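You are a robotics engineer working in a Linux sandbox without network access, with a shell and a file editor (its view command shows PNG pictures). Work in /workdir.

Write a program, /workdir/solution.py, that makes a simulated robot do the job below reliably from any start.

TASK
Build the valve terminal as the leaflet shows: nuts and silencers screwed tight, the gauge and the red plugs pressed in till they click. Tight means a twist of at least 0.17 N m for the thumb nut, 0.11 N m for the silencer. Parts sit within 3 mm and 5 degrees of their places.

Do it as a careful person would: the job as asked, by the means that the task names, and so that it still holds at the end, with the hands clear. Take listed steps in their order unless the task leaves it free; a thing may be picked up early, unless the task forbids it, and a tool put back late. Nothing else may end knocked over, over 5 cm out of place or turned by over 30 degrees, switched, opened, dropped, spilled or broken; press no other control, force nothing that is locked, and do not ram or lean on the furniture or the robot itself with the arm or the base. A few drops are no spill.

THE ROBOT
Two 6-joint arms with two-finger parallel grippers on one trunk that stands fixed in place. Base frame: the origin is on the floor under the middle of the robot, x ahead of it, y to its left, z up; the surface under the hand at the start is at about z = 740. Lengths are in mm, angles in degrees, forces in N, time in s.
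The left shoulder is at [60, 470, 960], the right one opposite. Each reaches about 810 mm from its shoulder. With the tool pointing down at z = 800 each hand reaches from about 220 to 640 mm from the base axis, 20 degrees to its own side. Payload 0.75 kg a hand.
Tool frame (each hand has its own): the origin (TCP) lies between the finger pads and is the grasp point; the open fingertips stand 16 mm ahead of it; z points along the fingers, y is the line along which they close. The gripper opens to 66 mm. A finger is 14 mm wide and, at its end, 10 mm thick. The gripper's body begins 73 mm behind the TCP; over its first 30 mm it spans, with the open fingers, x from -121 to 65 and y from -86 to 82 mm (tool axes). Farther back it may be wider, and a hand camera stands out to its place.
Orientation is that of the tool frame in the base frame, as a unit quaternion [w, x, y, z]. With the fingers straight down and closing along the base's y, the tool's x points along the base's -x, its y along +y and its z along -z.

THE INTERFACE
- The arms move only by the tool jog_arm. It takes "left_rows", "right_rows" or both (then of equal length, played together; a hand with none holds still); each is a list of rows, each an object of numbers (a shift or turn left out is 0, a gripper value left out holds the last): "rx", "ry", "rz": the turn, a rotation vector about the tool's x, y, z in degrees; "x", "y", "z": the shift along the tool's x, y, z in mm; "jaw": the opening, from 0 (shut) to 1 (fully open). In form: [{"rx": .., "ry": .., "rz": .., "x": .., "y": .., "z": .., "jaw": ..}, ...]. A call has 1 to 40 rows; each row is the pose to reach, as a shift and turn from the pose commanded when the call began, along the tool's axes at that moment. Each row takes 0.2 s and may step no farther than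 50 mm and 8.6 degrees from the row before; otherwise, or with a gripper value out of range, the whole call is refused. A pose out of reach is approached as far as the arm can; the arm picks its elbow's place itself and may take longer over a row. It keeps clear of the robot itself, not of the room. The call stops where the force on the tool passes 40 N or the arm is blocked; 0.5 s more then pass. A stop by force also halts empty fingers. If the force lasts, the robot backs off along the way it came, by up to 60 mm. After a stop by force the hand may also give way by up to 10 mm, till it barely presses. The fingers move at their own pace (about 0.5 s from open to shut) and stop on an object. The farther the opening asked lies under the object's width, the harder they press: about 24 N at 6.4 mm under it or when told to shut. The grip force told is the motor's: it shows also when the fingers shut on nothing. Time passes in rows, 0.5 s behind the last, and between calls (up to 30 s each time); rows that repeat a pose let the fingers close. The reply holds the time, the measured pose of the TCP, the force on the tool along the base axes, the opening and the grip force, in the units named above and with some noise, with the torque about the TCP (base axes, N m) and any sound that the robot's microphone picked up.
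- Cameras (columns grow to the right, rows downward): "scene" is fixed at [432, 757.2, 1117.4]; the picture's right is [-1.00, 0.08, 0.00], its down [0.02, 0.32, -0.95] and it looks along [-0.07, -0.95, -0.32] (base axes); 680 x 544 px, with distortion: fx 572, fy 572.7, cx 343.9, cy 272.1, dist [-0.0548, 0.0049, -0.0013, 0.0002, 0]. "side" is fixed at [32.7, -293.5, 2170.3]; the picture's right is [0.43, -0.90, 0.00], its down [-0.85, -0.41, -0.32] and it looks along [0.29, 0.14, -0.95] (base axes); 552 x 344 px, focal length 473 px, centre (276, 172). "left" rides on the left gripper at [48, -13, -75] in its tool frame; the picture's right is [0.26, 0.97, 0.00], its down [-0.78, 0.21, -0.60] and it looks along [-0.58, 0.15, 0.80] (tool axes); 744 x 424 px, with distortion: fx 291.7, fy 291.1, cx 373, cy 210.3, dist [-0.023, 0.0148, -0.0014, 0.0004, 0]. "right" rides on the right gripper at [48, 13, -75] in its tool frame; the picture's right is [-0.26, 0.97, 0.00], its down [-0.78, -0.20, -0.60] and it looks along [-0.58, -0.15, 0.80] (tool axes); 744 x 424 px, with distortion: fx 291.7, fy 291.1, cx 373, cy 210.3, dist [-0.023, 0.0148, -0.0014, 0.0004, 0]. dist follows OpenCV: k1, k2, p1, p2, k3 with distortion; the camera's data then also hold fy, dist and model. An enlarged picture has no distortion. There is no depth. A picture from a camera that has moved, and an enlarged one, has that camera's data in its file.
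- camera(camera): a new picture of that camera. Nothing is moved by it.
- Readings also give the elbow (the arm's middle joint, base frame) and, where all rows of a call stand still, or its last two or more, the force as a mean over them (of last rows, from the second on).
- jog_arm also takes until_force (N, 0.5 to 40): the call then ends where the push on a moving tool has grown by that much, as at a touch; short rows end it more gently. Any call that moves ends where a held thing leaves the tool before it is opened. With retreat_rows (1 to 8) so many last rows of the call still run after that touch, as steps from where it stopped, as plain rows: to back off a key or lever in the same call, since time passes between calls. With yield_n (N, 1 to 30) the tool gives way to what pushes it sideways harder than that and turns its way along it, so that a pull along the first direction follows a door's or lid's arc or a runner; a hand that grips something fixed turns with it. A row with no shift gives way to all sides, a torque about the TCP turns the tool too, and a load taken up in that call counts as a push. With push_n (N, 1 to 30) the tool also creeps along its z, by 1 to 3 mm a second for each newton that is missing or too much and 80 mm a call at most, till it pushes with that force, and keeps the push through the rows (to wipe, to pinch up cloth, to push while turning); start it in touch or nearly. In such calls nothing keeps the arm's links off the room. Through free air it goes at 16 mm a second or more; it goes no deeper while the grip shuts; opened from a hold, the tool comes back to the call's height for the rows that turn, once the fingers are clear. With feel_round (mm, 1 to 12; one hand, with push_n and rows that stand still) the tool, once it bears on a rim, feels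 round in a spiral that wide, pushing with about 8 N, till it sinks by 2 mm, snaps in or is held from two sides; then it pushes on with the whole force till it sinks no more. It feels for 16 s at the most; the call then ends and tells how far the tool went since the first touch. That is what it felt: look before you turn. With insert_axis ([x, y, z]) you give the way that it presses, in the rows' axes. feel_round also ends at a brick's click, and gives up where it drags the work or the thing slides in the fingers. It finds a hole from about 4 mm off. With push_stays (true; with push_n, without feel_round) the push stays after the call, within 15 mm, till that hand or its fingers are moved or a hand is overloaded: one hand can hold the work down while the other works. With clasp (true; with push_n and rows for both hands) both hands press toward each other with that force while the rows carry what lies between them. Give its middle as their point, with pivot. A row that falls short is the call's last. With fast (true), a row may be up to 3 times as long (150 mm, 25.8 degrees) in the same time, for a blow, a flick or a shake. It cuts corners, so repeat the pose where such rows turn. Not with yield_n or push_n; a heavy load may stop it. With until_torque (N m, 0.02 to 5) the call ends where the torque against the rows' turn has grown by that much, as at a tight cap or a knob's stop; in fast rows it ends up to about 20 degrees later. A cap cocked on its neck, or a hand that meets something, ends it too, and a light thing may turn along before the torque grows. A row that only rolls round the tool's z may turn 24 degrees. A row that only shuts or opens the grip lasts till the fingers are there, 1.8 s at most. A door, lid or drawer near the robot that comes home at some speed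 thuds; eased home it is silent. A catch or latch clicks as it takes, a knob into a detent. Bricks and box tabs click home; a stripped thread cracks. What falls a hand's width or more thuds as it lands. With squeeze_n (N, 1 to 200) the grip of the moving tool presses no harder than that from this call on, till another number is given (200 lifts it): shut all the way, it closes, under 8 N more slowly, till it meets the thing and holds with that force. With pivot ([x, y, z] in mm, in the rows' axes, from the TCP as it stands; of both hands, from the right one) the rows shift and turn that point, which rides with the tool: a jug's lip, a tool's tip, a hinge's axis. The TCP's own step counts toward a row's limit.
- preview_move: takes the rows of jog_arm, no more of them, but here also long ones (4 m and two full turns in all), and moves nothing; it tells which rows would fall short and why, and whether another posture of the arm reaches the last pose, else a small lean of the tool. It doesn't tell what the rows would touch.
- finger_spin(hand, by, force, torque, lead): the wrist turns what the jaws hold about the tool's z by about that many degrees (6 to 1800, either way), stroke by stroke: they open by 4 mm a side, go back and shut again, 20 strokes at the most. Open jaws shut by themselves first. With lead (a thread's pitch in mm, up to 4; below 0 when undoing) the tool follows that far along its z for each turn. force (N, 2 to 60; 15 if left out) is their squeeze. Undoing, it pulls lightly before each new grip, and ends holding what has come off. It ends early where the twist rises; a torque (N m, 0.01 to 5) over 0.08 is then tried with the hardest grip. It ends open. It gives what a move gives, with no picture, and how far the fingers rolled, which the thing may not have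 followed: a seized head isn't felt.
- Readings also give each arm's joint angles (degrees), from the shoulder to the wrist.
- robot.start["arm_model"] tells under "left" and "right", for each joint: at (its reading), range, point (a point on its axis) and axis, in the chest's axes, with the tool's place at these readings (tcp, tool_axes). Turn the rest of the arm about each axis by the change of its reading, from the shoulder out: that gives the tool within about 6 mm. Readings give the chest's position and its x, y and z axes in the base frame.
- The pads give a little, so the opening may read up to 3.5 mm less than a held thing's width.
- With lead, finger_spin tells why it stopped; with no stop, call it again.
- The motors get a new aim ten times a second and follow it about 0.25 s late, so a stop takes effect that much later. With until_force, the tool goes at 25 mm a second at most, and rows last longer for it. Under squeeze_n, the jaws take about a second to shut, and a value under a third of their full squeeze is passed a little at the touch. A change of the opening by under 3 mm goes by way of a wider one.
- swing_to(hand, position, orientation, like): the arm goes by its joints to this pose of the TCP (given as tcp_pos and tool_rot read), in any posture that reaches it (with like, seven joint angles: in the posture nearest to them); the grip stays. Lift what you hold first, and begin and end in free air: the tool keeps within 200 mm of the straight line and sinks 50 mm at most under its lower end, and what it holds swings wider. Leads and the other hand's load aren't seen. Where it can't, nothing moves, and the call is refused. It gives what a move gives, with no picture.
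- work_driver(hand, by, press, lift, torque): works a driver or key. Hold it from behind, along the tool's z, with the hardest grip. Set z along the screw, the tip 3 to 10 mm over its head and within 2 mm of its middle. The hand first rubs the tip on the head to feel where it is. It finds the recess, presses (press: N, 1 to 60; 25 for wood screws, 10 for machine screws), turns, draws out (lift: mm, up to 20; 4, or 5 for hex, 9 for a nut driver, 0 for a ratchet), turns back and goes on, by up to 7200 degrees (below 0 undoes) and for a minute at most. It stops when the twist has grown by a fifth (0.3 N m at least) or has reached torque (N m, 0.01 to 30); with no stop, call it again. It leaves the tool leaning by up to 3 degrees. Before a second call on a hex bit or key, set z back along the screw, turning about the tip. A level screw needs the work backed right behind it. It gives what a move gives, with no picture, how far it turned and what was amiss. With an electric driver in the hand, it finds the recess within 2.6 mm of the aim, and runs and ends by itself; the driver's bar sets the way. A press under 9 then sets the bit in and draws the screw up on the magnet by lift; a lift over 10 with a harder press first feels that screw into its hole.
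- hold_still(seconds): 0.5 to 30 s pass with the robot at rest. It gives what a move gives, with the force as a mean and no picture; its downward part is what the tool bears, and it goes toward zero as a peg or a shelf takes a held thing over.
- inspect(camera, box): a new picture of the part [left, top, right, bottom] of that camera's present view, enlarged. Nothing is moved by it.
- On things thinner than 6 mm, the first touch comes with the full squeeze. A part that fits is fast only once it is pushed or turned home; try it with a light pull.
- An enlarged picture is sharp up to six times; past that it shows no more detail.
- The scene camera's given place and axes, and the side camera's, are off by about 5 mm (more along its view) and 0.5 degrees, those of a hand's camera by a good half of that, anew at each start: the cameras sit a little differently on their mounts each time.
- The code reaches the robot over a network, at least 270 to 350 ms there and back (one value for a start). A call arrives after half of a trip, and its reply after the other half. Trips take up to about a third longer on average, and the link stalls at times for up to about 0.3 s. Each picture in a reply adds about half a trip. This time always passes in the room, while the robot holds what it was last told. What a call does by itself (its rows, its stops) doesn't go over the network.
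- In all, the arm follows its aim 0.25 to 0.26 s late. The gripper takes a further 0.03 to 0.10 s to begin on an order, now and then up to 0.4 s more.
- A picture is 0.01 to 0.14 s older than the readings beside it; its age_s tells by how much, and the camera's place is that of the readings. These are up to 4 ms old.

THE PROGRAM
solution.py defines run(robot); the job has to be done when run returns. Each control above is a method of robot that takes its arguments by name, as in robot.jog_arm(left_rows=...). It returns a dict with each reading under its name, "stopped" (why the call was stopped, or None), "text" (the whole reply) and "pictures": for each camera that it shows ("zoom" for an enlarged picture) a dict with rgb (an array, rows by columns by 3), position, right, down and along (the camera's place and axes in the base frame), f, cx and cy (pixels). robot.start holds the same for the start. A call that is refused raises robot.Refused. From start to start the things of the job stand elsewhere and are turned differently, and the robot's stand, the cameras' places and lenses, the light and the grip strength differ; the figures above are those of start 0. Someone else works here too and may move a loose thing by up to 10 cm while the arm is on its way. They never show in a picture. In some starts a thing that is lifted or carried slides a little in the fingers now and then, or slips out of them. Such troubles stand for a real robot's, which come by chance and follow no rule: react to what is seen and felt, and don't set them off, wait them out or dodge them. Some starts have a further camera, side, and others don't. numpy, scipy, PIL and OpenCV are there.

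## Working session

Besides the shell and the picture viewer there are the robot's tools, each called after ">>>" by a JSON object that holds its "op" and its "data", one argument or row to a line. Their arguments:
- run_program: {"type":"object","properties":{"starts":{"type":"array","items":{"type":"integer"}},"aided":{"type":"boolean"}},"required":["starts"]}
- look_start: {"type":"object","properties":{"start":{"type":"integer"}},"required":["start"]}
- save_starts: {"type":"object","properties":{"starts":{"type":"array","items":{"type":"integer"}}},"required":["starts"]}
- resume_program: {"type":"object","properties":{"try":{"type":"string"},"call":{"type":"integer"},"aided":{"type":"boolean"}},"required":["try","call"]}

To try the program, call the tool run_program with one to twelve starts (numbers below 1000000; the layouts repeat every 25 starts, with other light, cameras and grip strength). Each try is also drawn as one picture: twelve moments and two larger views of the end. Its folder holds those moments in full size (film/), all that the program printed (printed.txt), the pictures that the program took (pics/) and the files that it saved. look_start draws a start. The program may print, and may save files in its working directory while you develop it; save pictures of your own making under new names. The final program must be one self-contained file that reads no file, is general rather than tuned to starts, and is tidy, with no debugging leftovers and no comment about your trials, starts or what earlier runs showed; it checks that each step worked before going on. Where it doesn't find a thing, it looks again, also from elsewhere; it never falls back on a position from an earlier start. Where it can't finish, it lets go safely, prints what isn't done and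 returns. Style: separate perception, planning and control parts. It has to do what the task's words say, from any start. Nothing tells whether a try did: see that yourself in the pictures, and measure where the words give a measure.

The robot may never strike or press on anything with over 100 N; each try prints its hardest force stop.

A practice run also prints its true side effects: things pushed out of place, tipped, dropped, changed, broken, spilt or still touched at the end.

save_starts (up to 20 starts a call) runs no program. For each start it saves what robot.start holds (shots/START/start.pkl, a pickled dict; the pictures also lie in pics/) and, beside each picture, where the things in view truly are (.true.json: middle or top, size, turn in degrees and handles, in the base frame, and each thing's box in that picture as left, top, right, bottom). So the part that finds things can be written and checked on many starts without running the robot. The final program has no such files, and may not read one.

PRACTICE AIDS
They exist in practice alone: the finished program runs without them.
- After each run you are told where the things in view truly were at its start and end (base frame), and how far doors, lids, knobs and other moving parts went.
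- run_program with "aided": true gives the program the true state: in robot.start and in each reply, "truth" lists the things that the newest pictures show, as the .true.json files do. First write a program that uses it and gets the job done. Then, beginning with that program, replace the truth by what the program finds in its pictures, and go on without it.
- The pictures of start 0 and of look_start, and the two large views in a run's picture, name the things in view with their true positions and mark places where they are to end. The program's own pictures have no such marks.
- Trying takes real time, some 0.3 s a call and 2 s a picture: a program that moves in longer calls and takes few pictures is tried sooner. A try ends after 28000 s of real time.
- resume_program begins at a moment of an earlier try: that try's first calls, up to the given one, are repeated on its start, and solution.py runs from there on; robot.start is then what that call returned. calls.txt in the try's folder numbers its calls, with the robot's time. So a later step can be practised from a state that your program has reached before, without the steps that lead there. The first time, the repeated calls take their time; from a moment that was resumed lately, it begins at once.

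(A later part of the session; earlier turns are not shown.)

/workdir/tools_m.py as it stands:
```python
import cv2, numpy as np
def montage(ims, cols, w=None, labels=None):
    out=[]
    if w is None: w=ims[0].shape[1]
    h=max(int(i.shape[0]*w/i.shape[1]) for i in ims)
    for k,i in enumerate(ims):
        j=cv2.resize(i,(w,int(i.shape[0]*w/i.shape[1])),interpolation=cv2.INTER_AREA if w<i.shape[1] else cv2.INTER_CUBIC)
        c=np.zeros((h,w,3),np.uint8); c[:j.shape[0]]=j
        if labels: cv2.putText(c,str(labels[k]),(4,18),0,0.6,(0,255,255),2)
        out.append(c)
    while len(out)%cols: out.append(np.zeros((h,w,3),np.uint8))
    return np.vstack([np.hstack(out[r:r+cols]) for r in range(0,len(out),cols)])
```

View /workdir/tmp/m_side0.png

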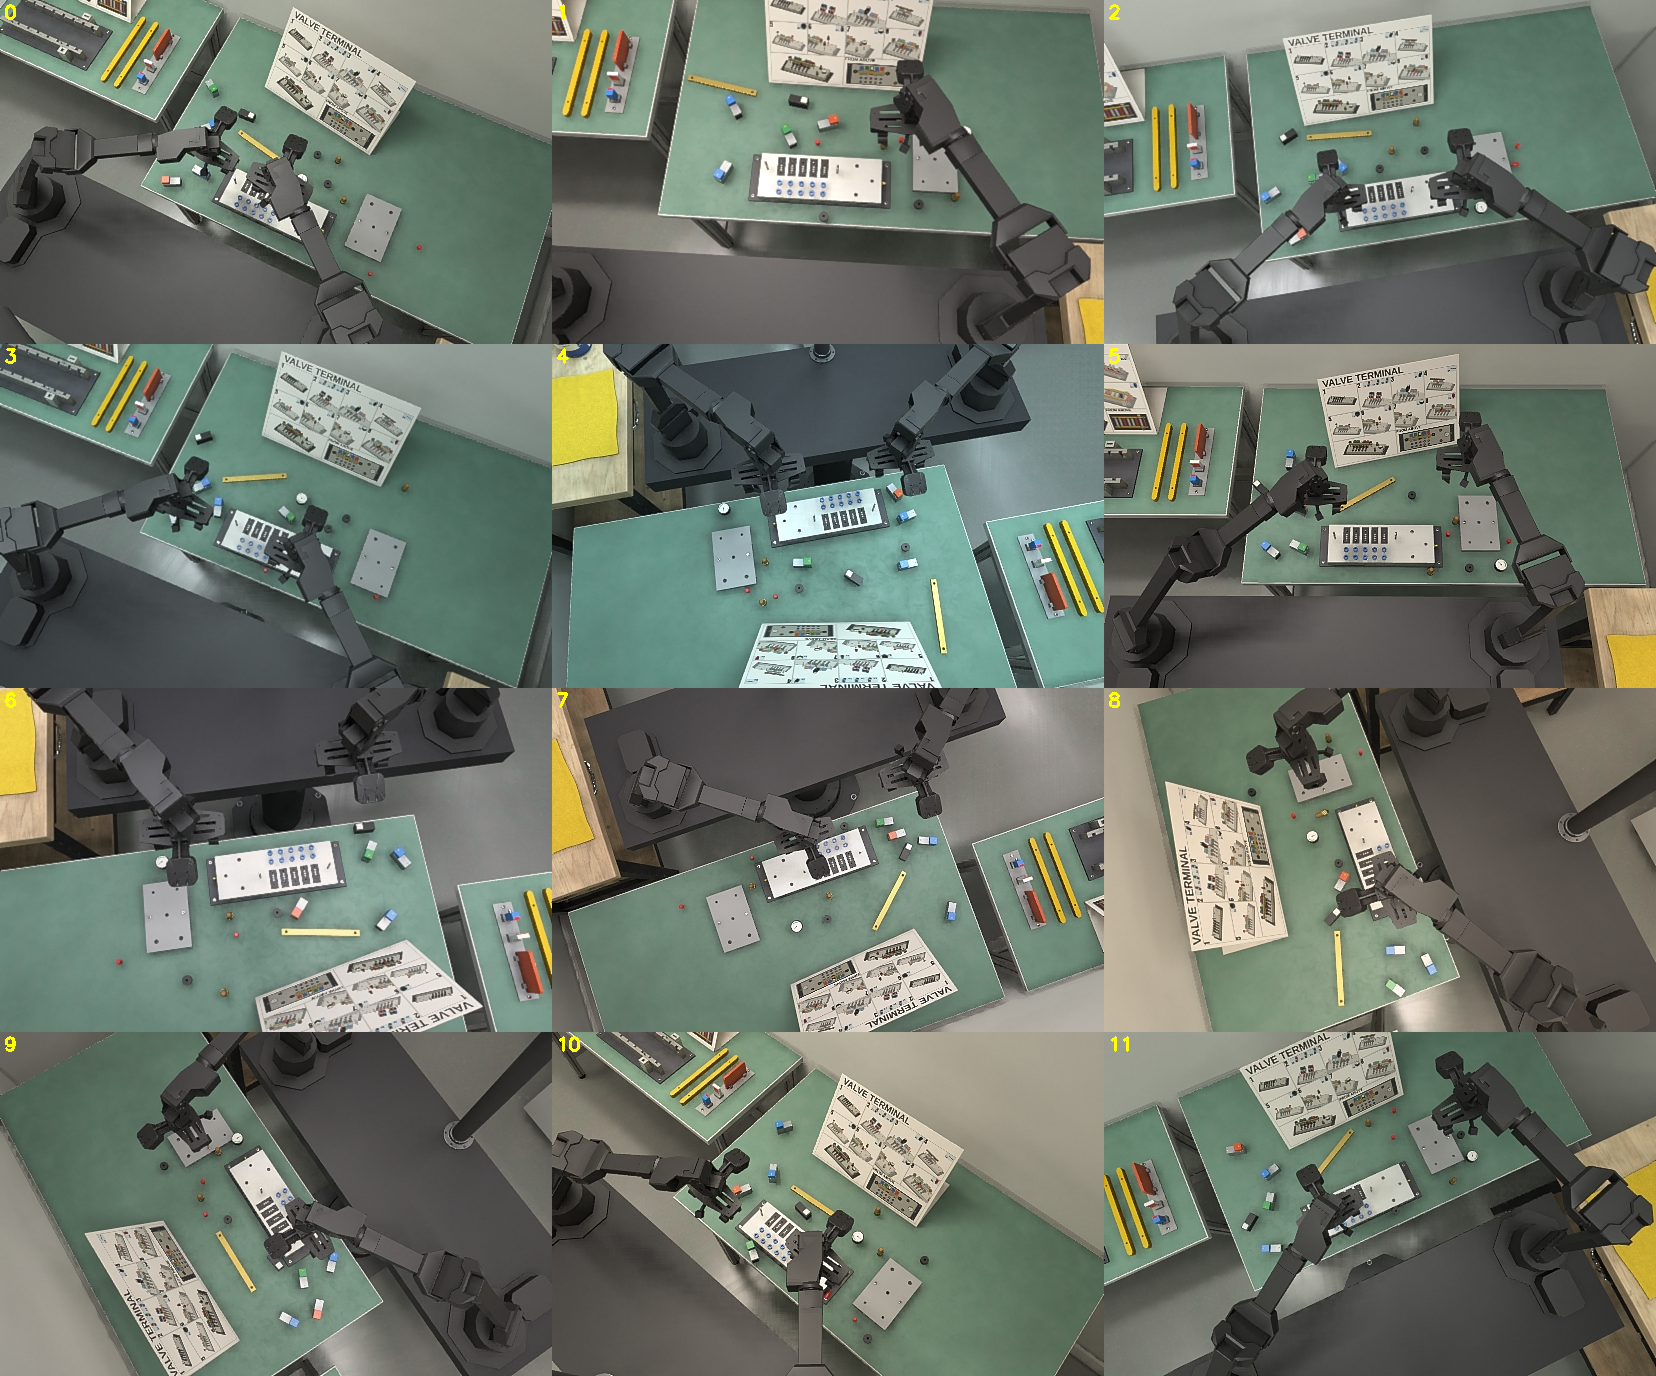

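View /workdir/tmp/m_scene0.png

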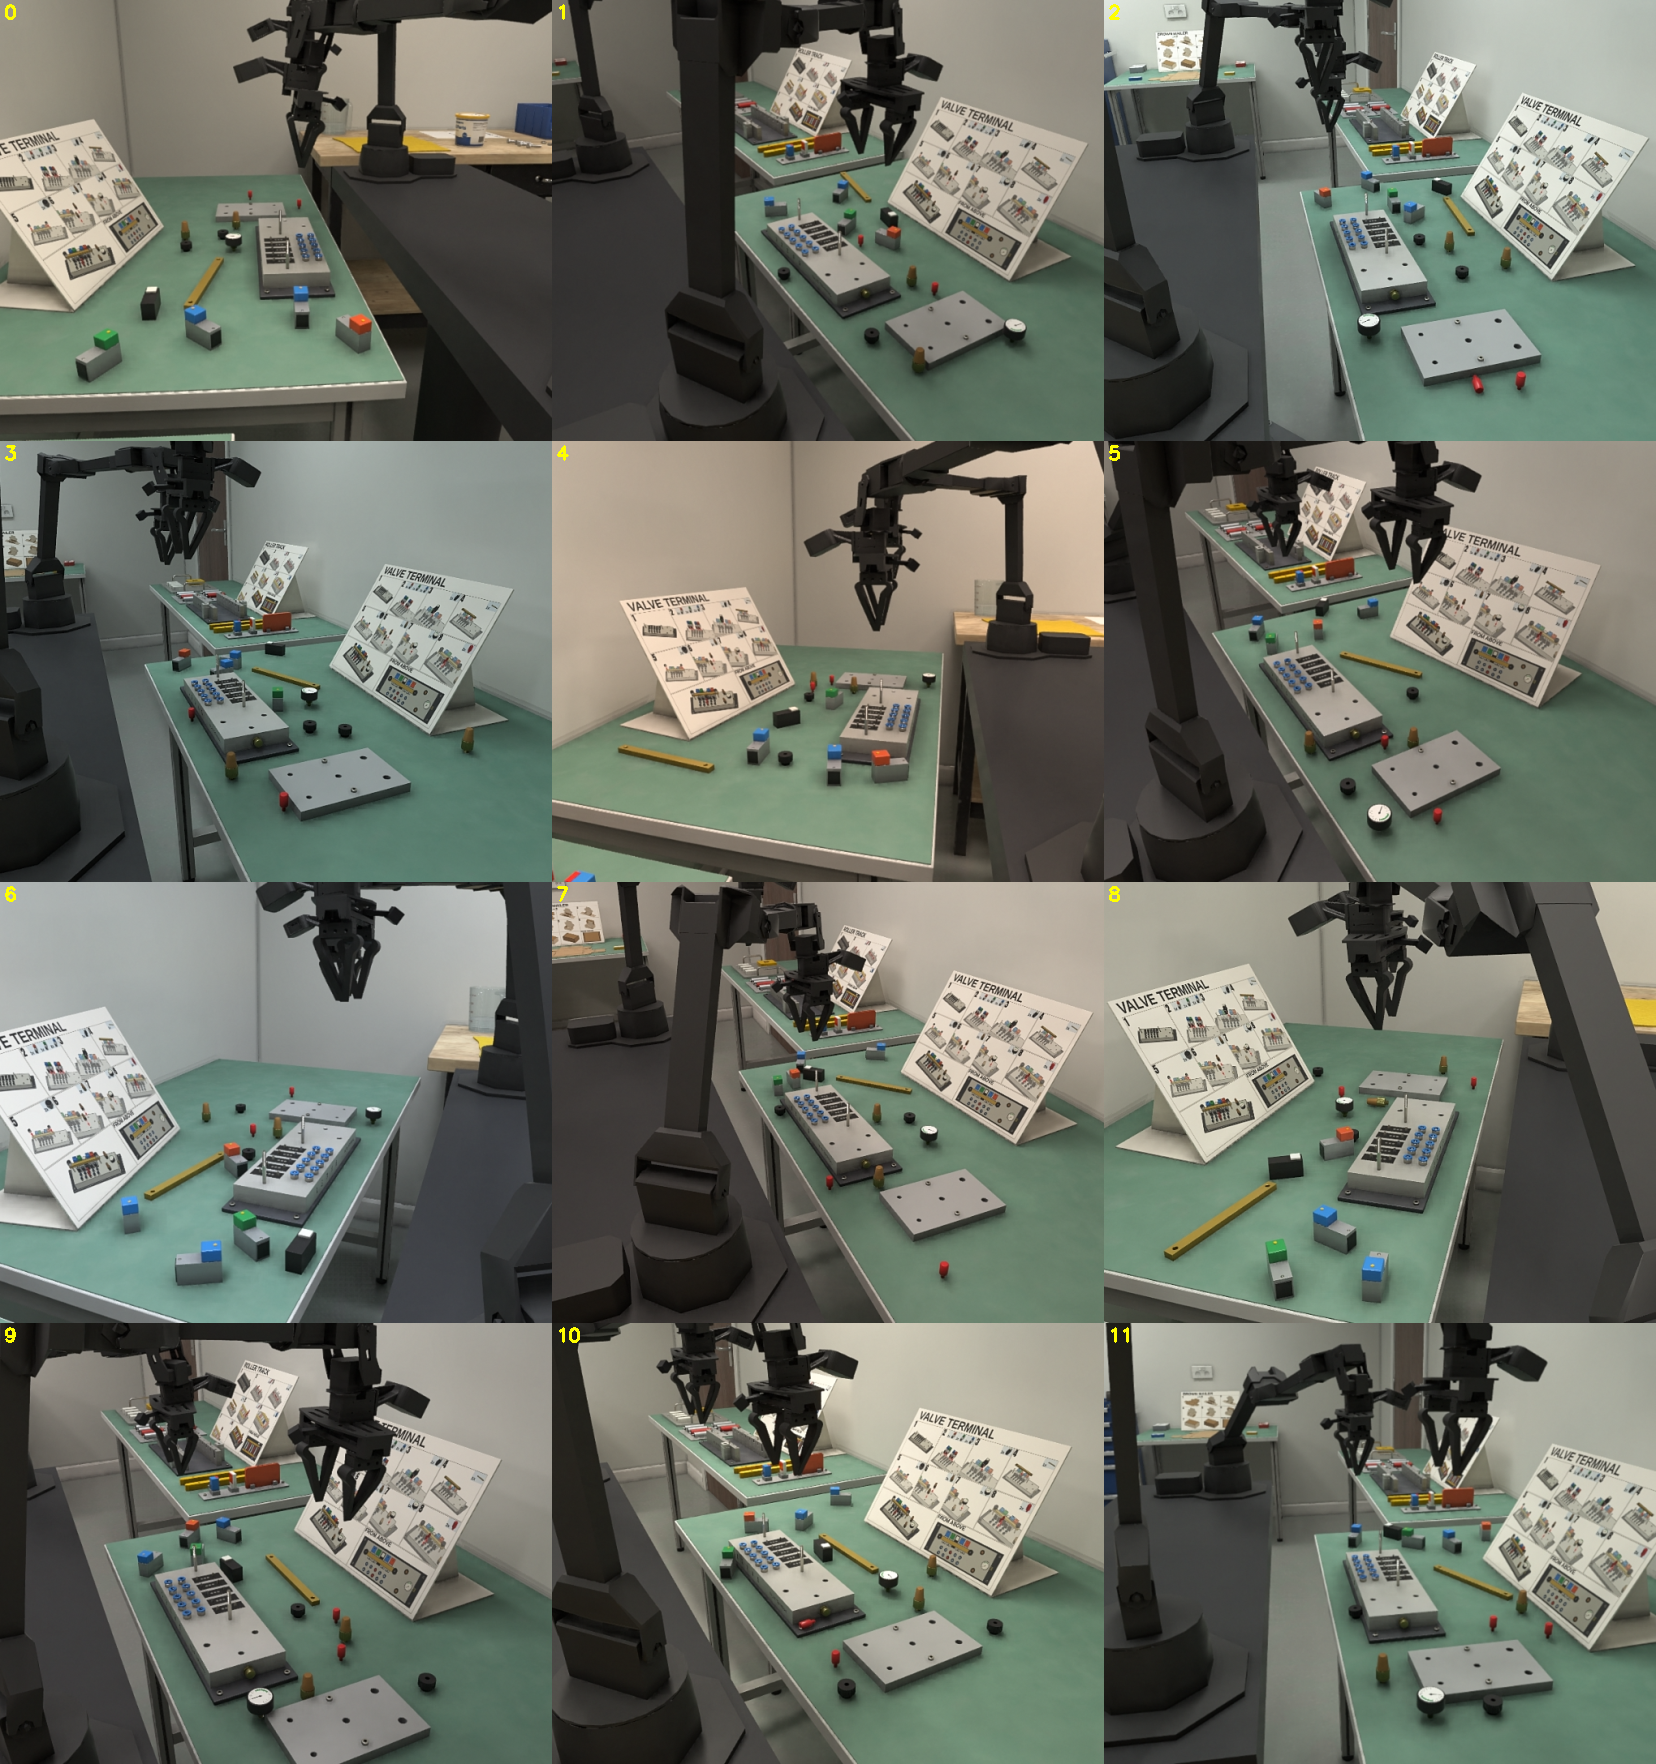

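```bash
cd /workdir; python3 -c "
import json,glob
import numpy as np
import matplotlib
" ; python3 -c "
import json,glob
for s in range(28):
    th={}
    for f in glob.glob(f'shots/{s}/pics/*.true.json'):
        for t in json.load(open(f))['things']:
            th[(t['name'],tuple(t['centre']))]=t
    print(s,len(th),'; '.join(f\"{k[0][:2]+k[0].split()[-1][:3]} {int(t['centre'][0])},{int(t['centre'][1])}\"+(f\" y{t['yaw']:.0f}\" if k[0] in('solenoid valve','clamp bar','blanking block') else '')+(f\" TILT {t['tilt']} z{t['centre'][2]} yaw{t['yaw']}\" if t['tilt'] else '') for k,t in sorted(th.items())))
"; pip list 2>/dev/null
```

```text
0 13 blblo 592,78 y-179; blplu 290,-478; blplu 425,-581; clbar 512,-22 y-102; prgau 464,-177; sisil 462,-319; sisil 576,-253; soval 286,188 y26; soval 353,120 y177; soval 500,168 y-135; soval 631,228 y145; thnut 491,-255; thnut 567,-186
1 16 blblo 625,-11 y170; blplu 503,-71; blplu 524,-295; clbar 669,211 y78; lisen 604,502; prgau 550,-463; reref 659,502; sigui 687,576; sisil 371,-435; sisil 506,-249; soval 406,170 y66; soval 516,7 y-60; soval 559,-96 y-161; soval 593,165 y-57; thnut 302,-99; thnut 348,-342
2 13 blblo 657,217 y28; blplu 456,-462 TILT 90 z746.0 yaw-10.0; blplu 510,-482; clbar 639,60 y-95; prgau 335,-322; sisil 557,-93; sisil 639,-186; soval 336,222 y-159; soval 475,288 y27; soval 503,144 y-2; soval 533,73 y125; thnut 507,-47; thnut 544,-195
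3 13 blblo 645,274 y42; blplu 323,-80; blplu 374,-412; clbar 584,68 y116; prgau 569,-97; sisil 332,-307; sisil 731,-384; soval 372,249 y-47; soval 446,131 y-74; soval 491,207 y-134; soval 506,-75 y158; thnut 515,-208; thnut 568,-248
4 13 blblo 551,-45 y136; blplu 532,-354; blplu 563,-277; clbar 699,171 y172; prgau 272,-395; sisil 457,-293; sisil 573,-315; soval 311,137 y-66; soval 397,154 y-167; soval 481,-185 y-10; soval 543,119 y-178; thnut 489,128; thnut 551,-207
5 14 blblo 536,244 y-44; blplu 363,-521; blplu 385,-339; clbar 523,-90 y122; lelea 756,-168; prgau 285,-486; sisil 267,-281; sisil 428,-363; soval 331,195 y-38; soval 342,111 y154; soval 469,123 y155; soval 634,159 y-96; thnut 281,-397; thnut 516,-232
6 13 blblo 310,176 y178; blplu 552,-209; blplu 578,-513; clbar 576,9 y-99; prgau 334,-383; sisil 501,-221; sisil 690,-256; soval 380,175 y-122; soval 412,256 y119; soval 508,-38 y-129; soval 570,181 y41; thnut 510,-97; thnut 647,-347
7 13 blblo 458,190 y45; blplu 316,-268; blplu 387,-522; clbar 584,91 y-47; prgau 562,-205; sisil 400,-296; sisil 507,-80; soval 348,157 y170; soval 397,180 y179; soval 448,264 y-25; soval 676,257 y-120; thnut 317,37; thnut 573,-110
8 14 blblo 520,-2 y118; blplu 274,-474; blplu 541,-338; clbar 549,139 y-105; lelea 743,-209; prgau 504,-249; sisil 357,-557; sisil 455,-319 TILT 90 z750.0 yaw-86.0; soval 309,215 y6; soval 384,148 y-108; soval 419,241 y-146; soval 464,-89 y131; thnut 456,-148; thnut 643,-462
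9 14 blblo 438,16 y8; blplu 494,-307; blplu 540,-215; clbar 536,-49 y90; lelea 745,-58; prgau 335,-365; sisil 406,-364; sisil 526,-267; soval 302,107 y133; soval 397,100 y156; soval 410,195 y-46; soval 494,176 y30; thnut 491,-168; thnut 570,-417
10 13 blblo 513,-26 y173; blplu 354,-360; blplu 360,-257 TILT 90 z754.0 yaw95.0; clbar 562,-42 y94; prgau 549,-214; sisil 559,-293; sisil 659,-206; soval 312,-3 y-29; soval 439,165 y66; soval 550,137 y127; soval 704,229 y60; thnut 336,-420; thnut 625,-409
11 13 blblo 487,258 y37; blplu 548,-267; blplu 629,-308; clbar 582,-67 y118; prgau 382,-465; sisil 337,-377; sisil 626,-213; soval 381,223 y-23; soval 520,175 y55; soval 607,136 y15; soval 723,211 y165; thnut 327,-172 TILT 4 z750.0 yaw-112.0; thnut 464,-471
12 13 blblo 401,178 y143; blplu 559,-247; blplu 613,-515; clbar 570,32 y-89; prgau 491,-319 TILT 90 z758.0 yaw89.0; sisil 514,-164; sisil 597,-360; soval 321,-62 y-176; soval 462,115 y174; soval 552,202 y68; soval 638,145 y171; thnut 522,-246; thnut 535,-118
13 13 blblo 345,217 y-25; blplu 494,-171 TILT 90 z746.0 yaw105.0; blplu 495,-142; clbar 600,-30 y85; prgau 541,-302; sisil 342,-385; sisil 654,-499; soval 381,137 y120; soval 472,118 y-65; soval 505,-73 y144; soval 651,183 y-133; thnut 636,-350; thnut 636,-257
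14 13 blblo 468,240 y133; blplu 366,-478; blplu 387,-515; clbar 553,-52 y94; prgau 599,-272; sisil 344,-418; sisil 512,-274; soval 376,221 y-20; soval 450,174 y-87; soval 622,26 y113; soval 737,171 y58; thnut 330,-331; thnut 577,199
15 13 blblo 491,-96 y177; blplu 549,-149; blplu 590,-141; clbar 608,76 y79; prgau 567,-281; sisil 325,-373; sisil 492,-502; soval 432,207 y-169; soval 536,134 y-116; soval 538,255 y-74; soval 571,-83 y97; thnut 409,-497; thnut 527,-14
16 13 blblo 524,-30 y-166; blplu 429,-522; blplu 572,-166; clbar 496,226 y-102; prgau 332,-384; sisil 503,-116; sisil 615,-413 TILT 90 z750.0 yaw-86.0; soval 351,130 y-153; soval 357,222 y-50; soval 613,64 y97; soval 631,217 y5; thnut 582,-488; thnut 633,-372
17 13 blblo 556,142 y-162; blplu 503,-161; blplu 667,-262; clbar 627,-59 y-96; prgau 517,-239; sisil 502,-529; sisil 663,-415; soval 305,123 y-172; soval 502,-30 y-82; soval 506,218 y168; soval 563,33 y-139; thnut 546,-148; thnut 625,182
18 14 blblo 614,224 y-42; blplu 268,-257; blplu 540,-542; clbar 532,46 y-17; lelea 765,-164; prgau 430,-188; sisil 529,-290; sisil 582,-359; soval 352,191 y171; soval 367,101 y153; soval 473,223 y-152; soval 574,147 y-5; thnut 299,-436; thnut 456,-121
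19 13 blblo 439,252 y55; blplu 480,-480; blplu 572,-409; clbar 596,-107 y-70; prgau 347,-322; sisil 506,-162; sisil 727,-349; soval 358,209 y65; soval 454,171 y49; soval 607,91 y19; soval 612,164 y120; thnut 500,-57; thnut 540,-242
20 13 blblo 616,255 y-110; blplu 326,-241; blplu 516,-30; clbar 573,-8 y79; prgau 337,-347; sisil 359,-537; sisil 488,-530; soval 349,175 y81; soval 416,207 y176; soval 490,133 y31; soval 513,208 y120; thnut 534,-258; thnut 583,-157
21 13 blblo 487,157 y-93; blplu 514,-213; blplu 525,-279; clbar 571,-83 y-115; prgau 634,-217; sisil 568,-229; sisil 611,-290; soval 386,269 y48; soval 417,159 y45; soval 597,270 y73; soval 600,176 y126; thnut 327,-400; thnut 623,-434
22 13 blblo 579,100 y48; blplu 525,-18; blplu 544,-517; clbar 516,-107 y25; prgau 468,-290; sisil 296,-421; sisil 455,-190; soval 298,172 y-75; soval 404,154 y-85; soval 456,97 y-136; soval 556,-226 y154; thnut 472,9; thnut 559,-401
23 13 blblo 499,-16 y-3; blplu 431,-471; blplu 561,-179; clbar 604,-19 y-98; prgau 347,-352; sisil 590,-266; sisil 601,-462; soval 374,229 y144; soval 538,247 y-163; soval 539,80 y15; soval 636,209 y-93; thnut 515,-219; thnut 533,-93
24 13 blblo 684,173 y-43; blplu 533,-163; blplu 698,-416; clbar 482,22 y-78; prgau 524,-294; sisil 330,-433; sisil 608,-470; soval 334,140 y-9; soval 405,165 y42; soval 569,79 y25; soval 599,-69 y-126; thnut 508,-120; thnut 642,-347
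25 13 blblo 592,78 y-179; blplu 290,-478; blplu 425,-581; clbar 512,-22 y-102; prgau 464,-177; sisil 462,-319; sisil 576,-253; soval 286,188 y26; soval 353,120 y177; soval 500,168 y-135; soval 631,228 y145; thnut 491,-255; thnut 567,-186
26 14 blblo 625,-11 y170; blplu 503,-71; blplu 524,-295; clbar 669,211 y78; lelea 780,-131; prgau 550,-463; sisil 371,-435; sisil 506,-249; soval 406,170 y66; soval 516,7 y-60; soval 559,-96 y-161; soval 593,165 y-57; thnut 302,-99; thnut 348,-342
27 13 blblo 657,217 y28; blplu 456,-462 TILT 90 z746.0 yaw-10.0; blplu 510,-482; clbar 639,60 y-95; prgau 335,-322; sisil 557,-93; sisil 639,-186; soval 336,222 y-159; soval 475,288 y27; soval 503,144 y-2; soval 533,73 y125; thnut 507,-47; thnut 544,-195Traceback (most recent call last):
  File "<string>", line 4, in <module>
    import matplotlib
ModuleNotFoundError: No module named 'matplotlib'
```

View /workdir/tmp/m_scene1.png

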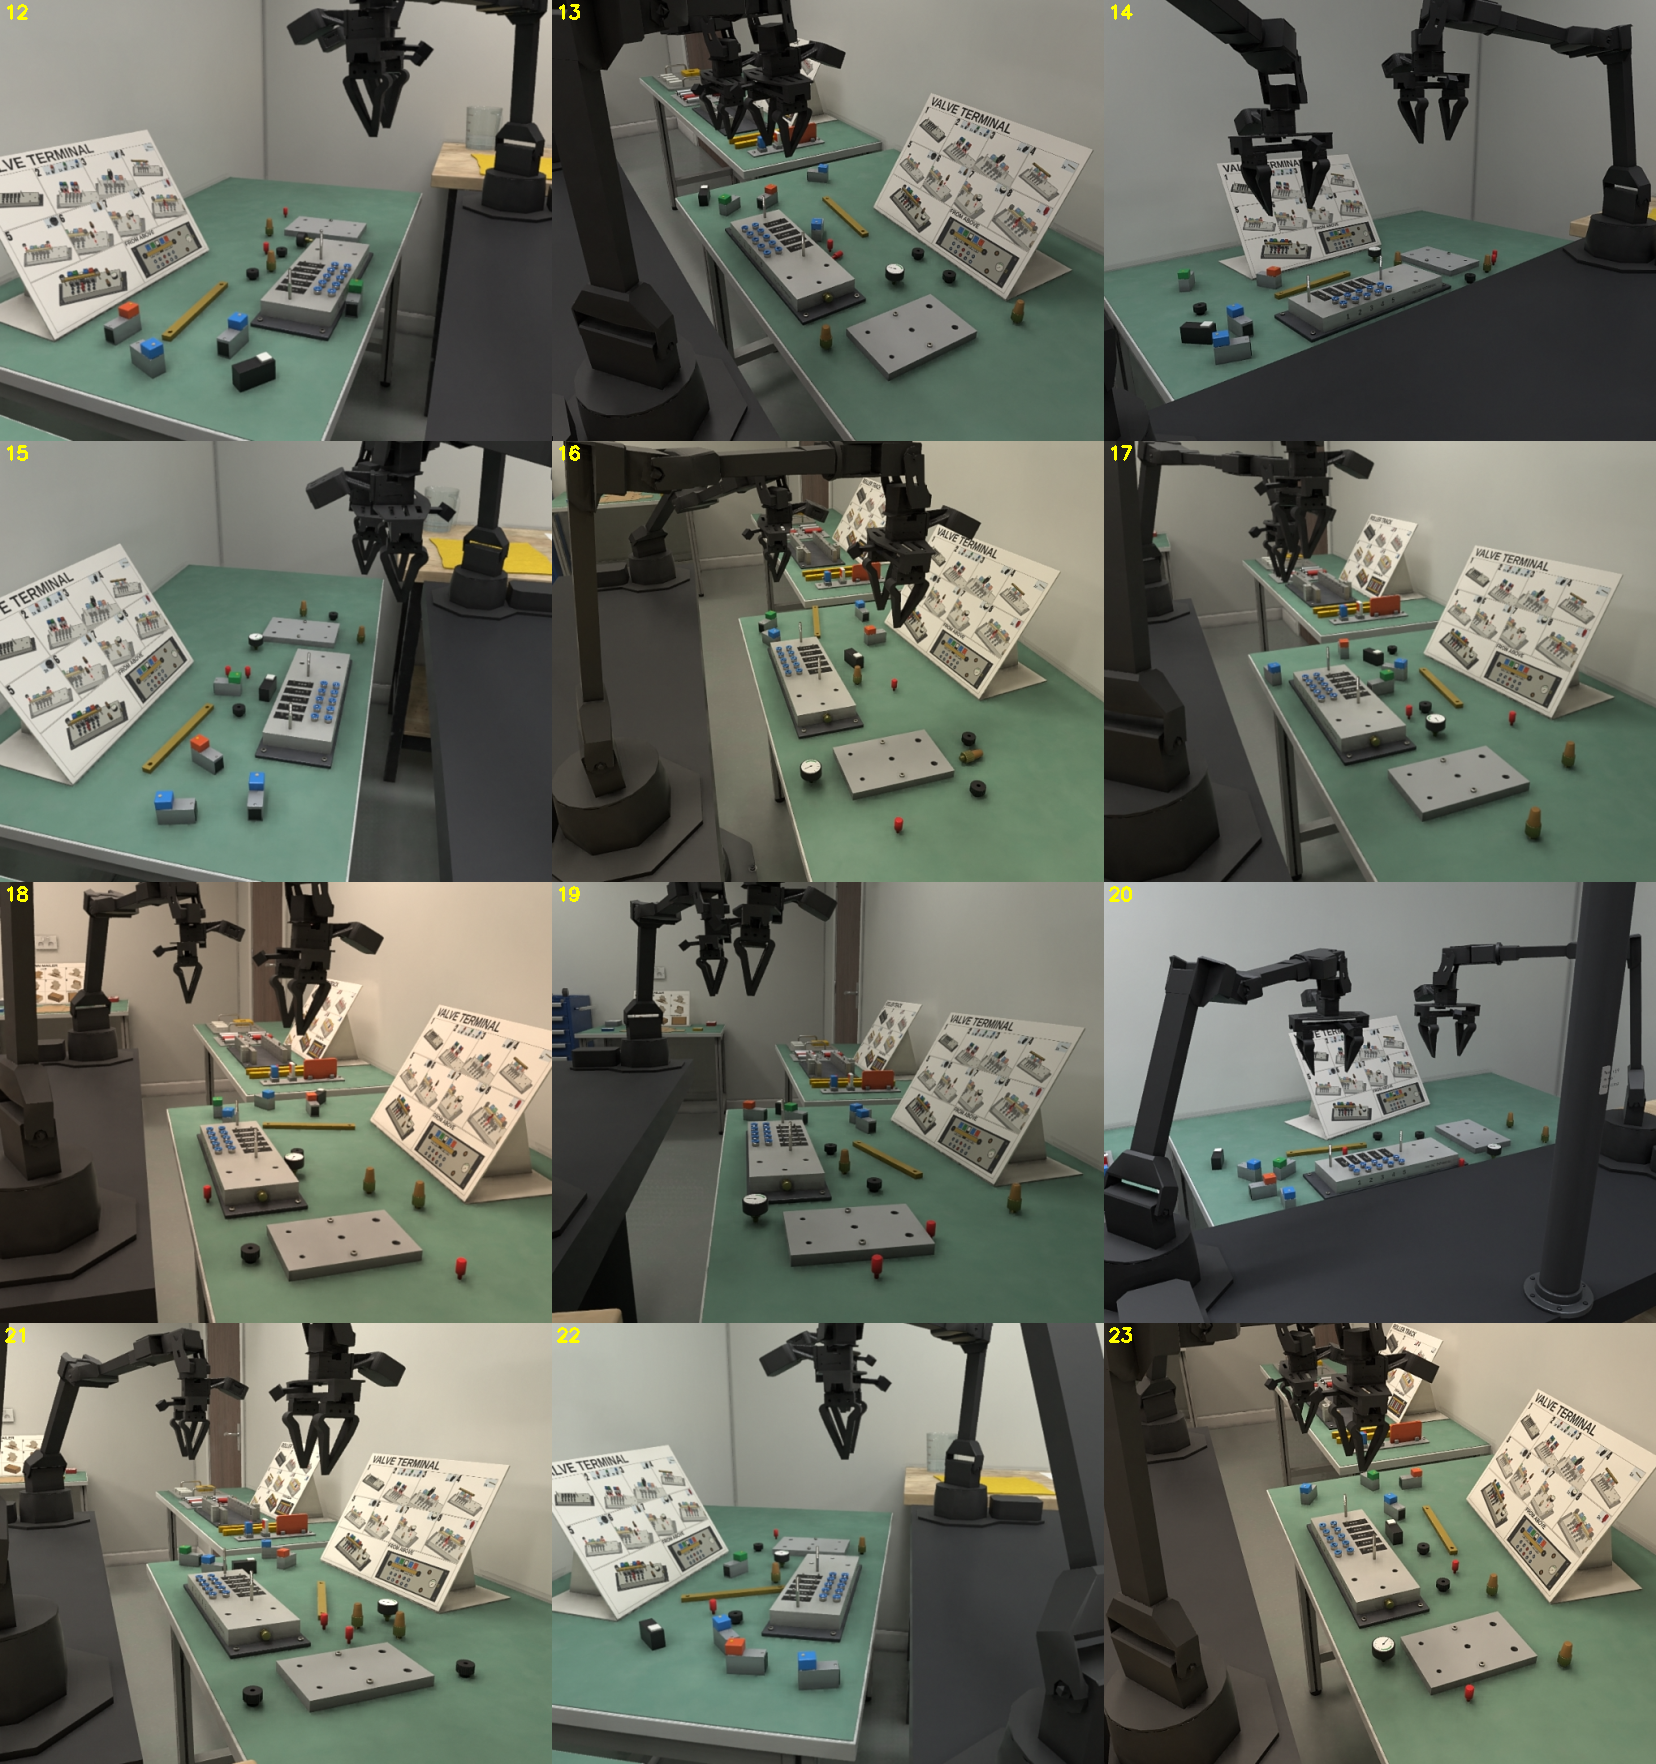

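```bash
cd /workdir; cat > solution.py <<'E'
import numpy as np, cv2, pickle, time
from scipy.spatial.transform import Rotation as Rot
def R_of(q): return Rot.from_quat([q[1],q[2],q[3],q[0]]).as_matrix()
def q_of(R):
    q=Rot.from_matrix(R).as_quat(); return [q[3],q[0],q[1],q[2]]
def run(robot):
    def z(cam,box,name):
        r=robot.inspect(camera=cam,box=box)
        p=r['pictures']['zoom']
        print(name,r.keys(),{k:(v.shape if k=='rgb' else v) for k,v in p.items()}, r['text'])
        cv2.imwrite(name+'.png',p['rgb'][:,:,::-1])
    print(dir(robot))
    z('right',[320,240,600,424],'leaf_r')
    z('right',[330,250,450,310],'leaf_above')
    z('right',[440,245,560,310],'leaf_fin')
    z('right',[250,0,590,160],'mani')
    z('right',[290,140,430,245],'small')
    z('scene',[0,140,200,390],'leaf_s')
    r=robot.jog_arm(right_rows=[{'x':-25,'z':10},{'x':-50,'z':20}])
    print(r['text'], list(r['pictures']), r.keys())
    r=robot.hold_still(seconds=0.5)
    print(r['text'], list(r['pictures']), r.keys())
    r=robot.camera(camera='right')
    print(r['text'], list(r['pictures']), r.keys())
    r=robot.preview_move(right_rows=[{'x':-525,'z':10}])
    print(r)
E
```

```text
(no output)
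```

>>> {"op": "run_program", "data": {
  "starts": [0]
}}

```text
start 0: the program ran to its end; ended at 7 s after 10 calls; force stops 0; side effects: none; picture: runs/004_start0/film.png
truly, at the start (base frame, mm): solenoid valve middle [500.0, 168.0, 763.0], turned -135.0 degrees; solenoid valve middle [631.0, 228.0, 763.0], turned 145.0 degrees; blanking block middle [592.0, 78.0, 757.0], turned -179.0 degrees; solenoid valve middle [353.0, 120.0, 763.0], turned 177.0 degrees; solenoid valve middle [286.0, 188.0, 763.0], turned 26.0 degrees; clamp bar middle [512.0, -22.0, 745.0], turned -102.0 degrees; thumb nut middle [567.0, -186.0, 749.0], turned -127.0 degrees; silencer middle [462.0, -319.0, 762.0], turned -109.0 degrees; blanking plug middle [425.0, -581.0, 754.0], turned -32.0 degrees; thumb nut middle [491.0, -255.0, 749.0], turned -67.0 degrees; silencer middle [576.0, -253.0, 762.0], turned -167.0 degrees; blanking plug middle [290.0, -478.0, 754.0], turned -148.0 degrees; pressure gauge middle [464.0, -177.0, 757.0], turned 143.0 degrees
truly, at the end (base frame, mm): solenoid valve middle [500.0, 168.0, 763.0], turned -135.0 degrees; solenoid valve middle [631.0, 228.0, 763.0], turned 145.0 degrees; blanking block middle [592.0, 78.0, 757.0], turned -179.0 degrees; solenoid valve middle [353.0, 120.0, 763.0], turned 177.0 degrees; solenoid valve middle [286.0, 188.0, 763.0], turned 26.0 degrees; clamp bar middle [512.0, -22.0, 745.0], turned -102.0 degrees; thumb nut middle [567.0, -186.0, 749.0], turned -127.0 degrees; silencer middle [462.0, -319.0, 762.0], turned -109.0 degrees; blanking plug middle [425.0, -581.0, 754.0], turned -32.0 degrees; thumb nut middle [491.0, -255.0, 749.0], turned -67.0 degrees; silencer middle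 [576.0, -253.0, 762.0], turned -167.0 degrees; blanking plug middle [290.0, -478.0, 754.0], turned -148.0 degrees; pressure gauge middle [464.0, -177.0, 757.0], turned 143.0 degrees
right_tool_rot: [-0.006, -0.001, 1.0, -0.004]
right_force: [-11.5, -10.8, -5.6]
right_wrist_torque: [-0.26, 0.23, -0.02]
right_gripper_width: 65.9
right_finger_force: 0.1
right_joint angles: [45.1, 13.1, 0.0, 75.3, 0.2, 92.5, 45.0]
right_elbow: [148.6, -382.0, 1237.5]
right joints allow a turn about the tool's z of: [130.0, -220.0]
chest position: [0.0, 0.1, 960.0]
chest axes: [[1.0, 0.0, 0.0], [0.0, 1.0, 0.0], [0.0, 0.0, 1.0]] [] dict_keys(['stopped', 'text', 'time', 'left_tcp_pos', 'left_tool_rot', 'left_force', 'left_wrist_torque', 'left_gripper_width', 'left_finger_force', 'left_joint angles', 'left_elbow', 'right_tcp_pos', 'right_tool_rot', 'right_force', 'right_wrist_torque', 'right_gripper_width', 'right_finger_force', 'right_joint angles', 'right_elbow', "right joints allow a turn about the tool's z of", 'chest position', 'chest axes', 'pictures'])
time: 6.0
left_tcp_pos: [350.2, 51.4, 989.1]
left_tool_rot: [-0.004, 0.002, 1.0, 0.005]
left_force: [-5.4, 8.5, -3.6]
left_mean force: [-5.53, 8.07, -3.91]
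left_wrist_torque: [-0.23, -0.05, -0.01]
left_gripper_width: 66.1
left_finger_force: 0.0
left_joint angles: [55.2, 32.7, 0.0, 55.7, 0.1, 92.4, 55.0]
left_elbow: [179.4, 300.1, 1182.7]
right_tcp_pos: [359.5, -169.9, 1047.6]
right_tool_rot: [-0.005, -0.001, 1.0, -0.004]
right_force: [-11.5, -10.3, -5.9]
right_mean force: [-12.11, -10.93, -6.41]
right_wrist_torque: [-0.19, 0.11, -0.03]
right_gripper_width: 65.9
right_finger_force: 0.0
right_joint angles: [45.0, 13.3, 0.0, 75.0, 0.2, 92.5, 44.9]
right_elbow: [149.1, -381.9, 1240.0]
chest position: [0.0, 0.1, 960.0]
chest axes: [[1.0, 0.0, 0.0], [0.0, 1.0, 0.0], [0.0, 0.0, 1.0]] [] dict_keys(['stopped', 'text', 'time', 'left_tcp_pos', 'left_tool_rot', 'left_force', 'left_mean force', 'left_wrist_torque', 'left_gripper_width', 'left_finger_force', 'left_joint angles', 'left_elbow', 'right_tcp_pos', 'right_tool_rot', 'right_force', 'right_mean force', 'right_wrist_torque', 'right_gripper_width', 'right_finger_force', 'right_joint angles', 'right_elbow', 'chest position', 'chest axes', 'pictures'])
taken ['right'] dict_keys(['stopped', 'text', 'taken', 'pictures'])
{'stopped': None, 'text': 'right hand would fall short: row 1 (row 1: the arm is stretched; short by 388.0 mm and 0.0 degrees; no clear posture reaches the last pose from here)', 'right hand would fall short': 'row 1 (row 1: the arm is stretched; short by 388.0 mm and 0.0 degrees; no clear posture reaches the last pose from here)', 'pictures': {}}
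```

```bash
cd /workdir; ls -R runs/004_start0; head -c 5000 runs/004_start0/printed.txt; cat runs/004_start0/calls.txt
```

```text
runs/004_start0:
calls.txt
film
film.png
leaf_above.png
leaf_fin.png
leaf_r.png
leaf_s.png
mani.png
pics
printed.txt
small.png
solution.py

runs/004_start0/film:
00_0s.png
01_0s.png
02_0s.png
03_6s.png
04_6s.png
05_6s.png
06_6s.png
07_6s.png
08_6s.png
09_7s.png
10_7s.png
11_7s.png

runs/004_start0/pics:
000_left.json
000_left.png
000_right.json
000_right.png
000_scene.json
000_scene.png
000_side.json
000_side.png
001_zoom.json
001_zoom.png
002_zoom.json
002_zoom.png
003_zoom.json
003_zoom.png
004_zoom.json
004_zoom.png
005_zoom.json
005_zoom.png
006_zoom.json
006_zoom.png
010_right.json
010_right.png
['Refused', '__class__', '__delattr__', '__dict__', '__dir__', '__doc__', '__eq__', '__firstlineno__', '__format__', '__ge__', '__getattr__', '__getattribute__', '__getstate__', '__gt__', '__hash__', '__init__', '__init_subclass__', '__le__', '__lt__', '__module__', '__ne__', '__new__', '__reduce__', '__reduce_ex__', '__repr__', '__setattr__', '__sizeof__', '__static_attributes__', '__str__', '__subclasshook__', '__weakref__', '_answer', '_n', 'start']
leaf_r dict_keys(['stopped', 'text', '2.26 times; it has an f, cx and cy of its own', 'pictures']) {'position': array([ 264.1, -155.2, 1141.9]), 'right': array([ 0.2551,  0.9669, -0.0109]), 'down': array([ 0.7806, -0.1993,  0.5924]), 'along': array([ 0.5705, -0.1596, -0.8056]), 'f': 660.6, 'cx': 173.2, 'cy': -67.5, 'age_s': 0.027, 'rgb': (423, 744, 3)} 2.26 times; it has an f, cx and cy of its own
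leaf_above dict_keys(['stopped', 'text', '6.17 times; it has an f, cx and cy of its own', 'pictures']) {'position': array([ 264. , -155.1, 1142. ]), 'right': array([ 0.255 ,  0.9669, -0.0104]), 'down': array([ 0.7811, -0.1997,  0.5915]), 'along': array([ 0.5698, -0.159 , -0.8062]), 'f': 1800.3, 'cx': 266.5, 'cy': -221.2, 'age_s': 0.043, 'rgb': (423, 744, 3)} 6.17 times; it has an f, cx and cy of its own
leaf_fin dict_keys(['stopped', 'text', '6.13 times; it has an f, cx and cy of its own', 'pictures']) {'position': array([ 264. , -155.1, 1142. ]), 'right': array([ 0.2551,  0.9669, -0.0104]), 'down': array([ 0.7811, -0.1998,  0.5915]), 'along': array([ 0.5698, -0.1589, -0.8062]), 'f': 1786.8, 'cx': -411.1, 'cy': -204.5, 'age_s': 0.025, 'rgb': (423, 744, 3)} 6.13 times; it has an f, cx and cy of its own
mani dict_keys(['stopped', 'text', '2.17 times; it has an f, cx and cy of its own', 'pictures']) {'position': array([ 264. , -155.1, 1142. ]), 'right': array([ 0.2551,  0.9668, -0.0103]), 'down': array([ 0.7811, -0.1999,  0.5915]), 'along': array([ 0.5698, -0.1589, -0.8063]), 'f': 633.4, 'cx': 269.2, 'cy': 474.2, 'age_s': 0.031, 'rgb': (423, 744, 3)} 2.17 times; it has an f, cx and cy of its own
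small dict_keys(['stopped', 'text', '4.01 times; it has an f, cx and cy of its own', 'pictures']) {'position': array([ 264.1, -155.1, 1142. ]), 'right': array([ 0.2552,  0.9668, -0.0103]), 'down': array([ 0.7811, -0.1999,  0.5915]), 'along': array([ 0.5698, -0.1589, -0.8063]), 'f': 1170.5, 'cx': 424.3, 'cy': 283.1, 'age_s': 0.037, 'rgb': (423, 744, 3)} 4.01 times; it has an f, cx and cy of its own
leaf_s dict_keys(['stopped', 'text', '2.13 times; it has an f, cx and cy of its own', 'pictures']) {'position': array([ 432. ,  757.2, 1117.4]), 'right': array([-0.997 ,  0.0768,  0.    ]), 'down': array([ 0.0243,  0.3162, -0.9484]), 'along': array([-0.0728, -0.9456, -0.3171]), 'f': 1220.6, 'cx': 763.7, 'cy': 287.2, 'age_s': 0.087, 'rgb': (545, 680, 3)} 2.13 times; it has an f, cx and cy of its own
time: 4.6
left_tcp_pos: [350.2, 51.4, 989.0]
left_tool_rot: [-0.004, 0.002, 1.0, 0.005]
left_force: [-6.0, 9.1, -5.1]
left_wrist_torque: [-0.23, -0.14, -0.04]
left_gripper_width: 66.1
left_finger_force: 0.2
left_joint angles: [55.2, 32.7, 0.0, 55.7, 0.1, 92.4, 55.0]
left_elbow: [179.4, 300.1, 1182.7]
right_tcp_pos: [358.4, -170.3, 1047.3]
right_tool_rot: [-0.006, -0.001, 1.0, -0.004]
right_force: [-11.5, -10.8, -5.6]
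right_wrist_torque: [-0.26, 0.23, -0.02]
right_gripper_width: 65.9
right_finger_force: 0.1
right_joint angles: [45.1, 13.1, 0.0, 75.3, 0.2, 92.5, 45.0]
right_elbow: [148.6, -382.0, 1237.5]
right joints allow a turn about the tool's z of: [130.0, -220.0]
chest position: [0.0, 0.1, 960.0]
chest axes: [[1.0, 0.0, 0.0], [0.0, 1.0, 0.0], [0.0, 0.0, 1.0]] [] dict_keys(['stopped', 'text', 'time', 'left_tcp_pos', 'left_tool_rot', 'left_force', 'left_wrist_torque', 'left_gripper_width', 'left_finger_force', 'left_joint angles', 'left_elbow', 'right_tcp_pos', 'right_tool_rot', 'right_force', 'right_wrist_torque', 'right_gripper_width', 'right_finger_force', 'right_joint angles', 'right_elbow', "right joints allow a turn about the tool's z of", 'chest position', 'chest axes', 'pictures'])
time: 6.0
left_tcp_pos: [350.2, 51.4, 989.1]
left_tool_rot: [-0.004, 0.002, 1.0, 0.005]
left_force: [-5.4, 8.5, -3.6]
left_mean force: [-5.53, 8.07, -3.91]
left_wrist_torque: [-0.23, -0.05, -0.01]
left_gripper_width: 66.1
left_finger_force: 0.0
left_joint angles: [55.2, 32.7, 0.0, 55.7, 0.1, 92.4, 55.0]
left_elbow: [179.4, 300.1, 1182.7]
right_tcp_pos: [359.5, -169.9, 1047.6]
right_tool_rot: [-0.005, -0.001, 1.0, -0.004]
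right_force: [-11.5, -10.3, -5.9]
right_mean force: [-12.11, -10.93, -6.41]
right_wrist_torque: [-0.19, 0.11, -0.03]
right_gripper_width: 65.9
right_finger_force: 0.0
right_joint angles: [45.0, 13.3, 0.0, 75.0, 0.2, 92.5, 44.9]
right_elbow: [149.1, -381.9, 1240.0]
chest position: [0.0, 0.1, 960.0]
chest axes: [[1.0, 0.0, 0.0], [0.0, 1.0, 0.0], [0.0, 0.0, 1.0]] [] dict_keys(['stopped', 'text', 'time', 'left_tcp_pos', 'left_tool_rot', 'left_force', 'left_mean force', 'left_wrist_torque', '1 0.2 s inspect
2 0.8 s inspect
3 1.4 s inspect
4 2.0 s inspect
5 2.5 s inspect
6 3.1 s inspect
7 4.6 s jog_arm
8 6.0 s hold_still
9 6.4 s camera
10 6.9 s preview_move
```

```bash
cd /workdir; python3 -c "
import cv2
from tools_m import *
d='runs/004_start0/'
ims=[cv2.imread(d+n+'.png') for n in ['leaf_r','leaf_above','leaf_fin','mani','small']]
ims[:3]=[i[::-1,::-1].copy() for i in ims[:3]]
cv2.imwrite('tmp/a.png',montage(ims,2))
"
```

```text
(no output)
```

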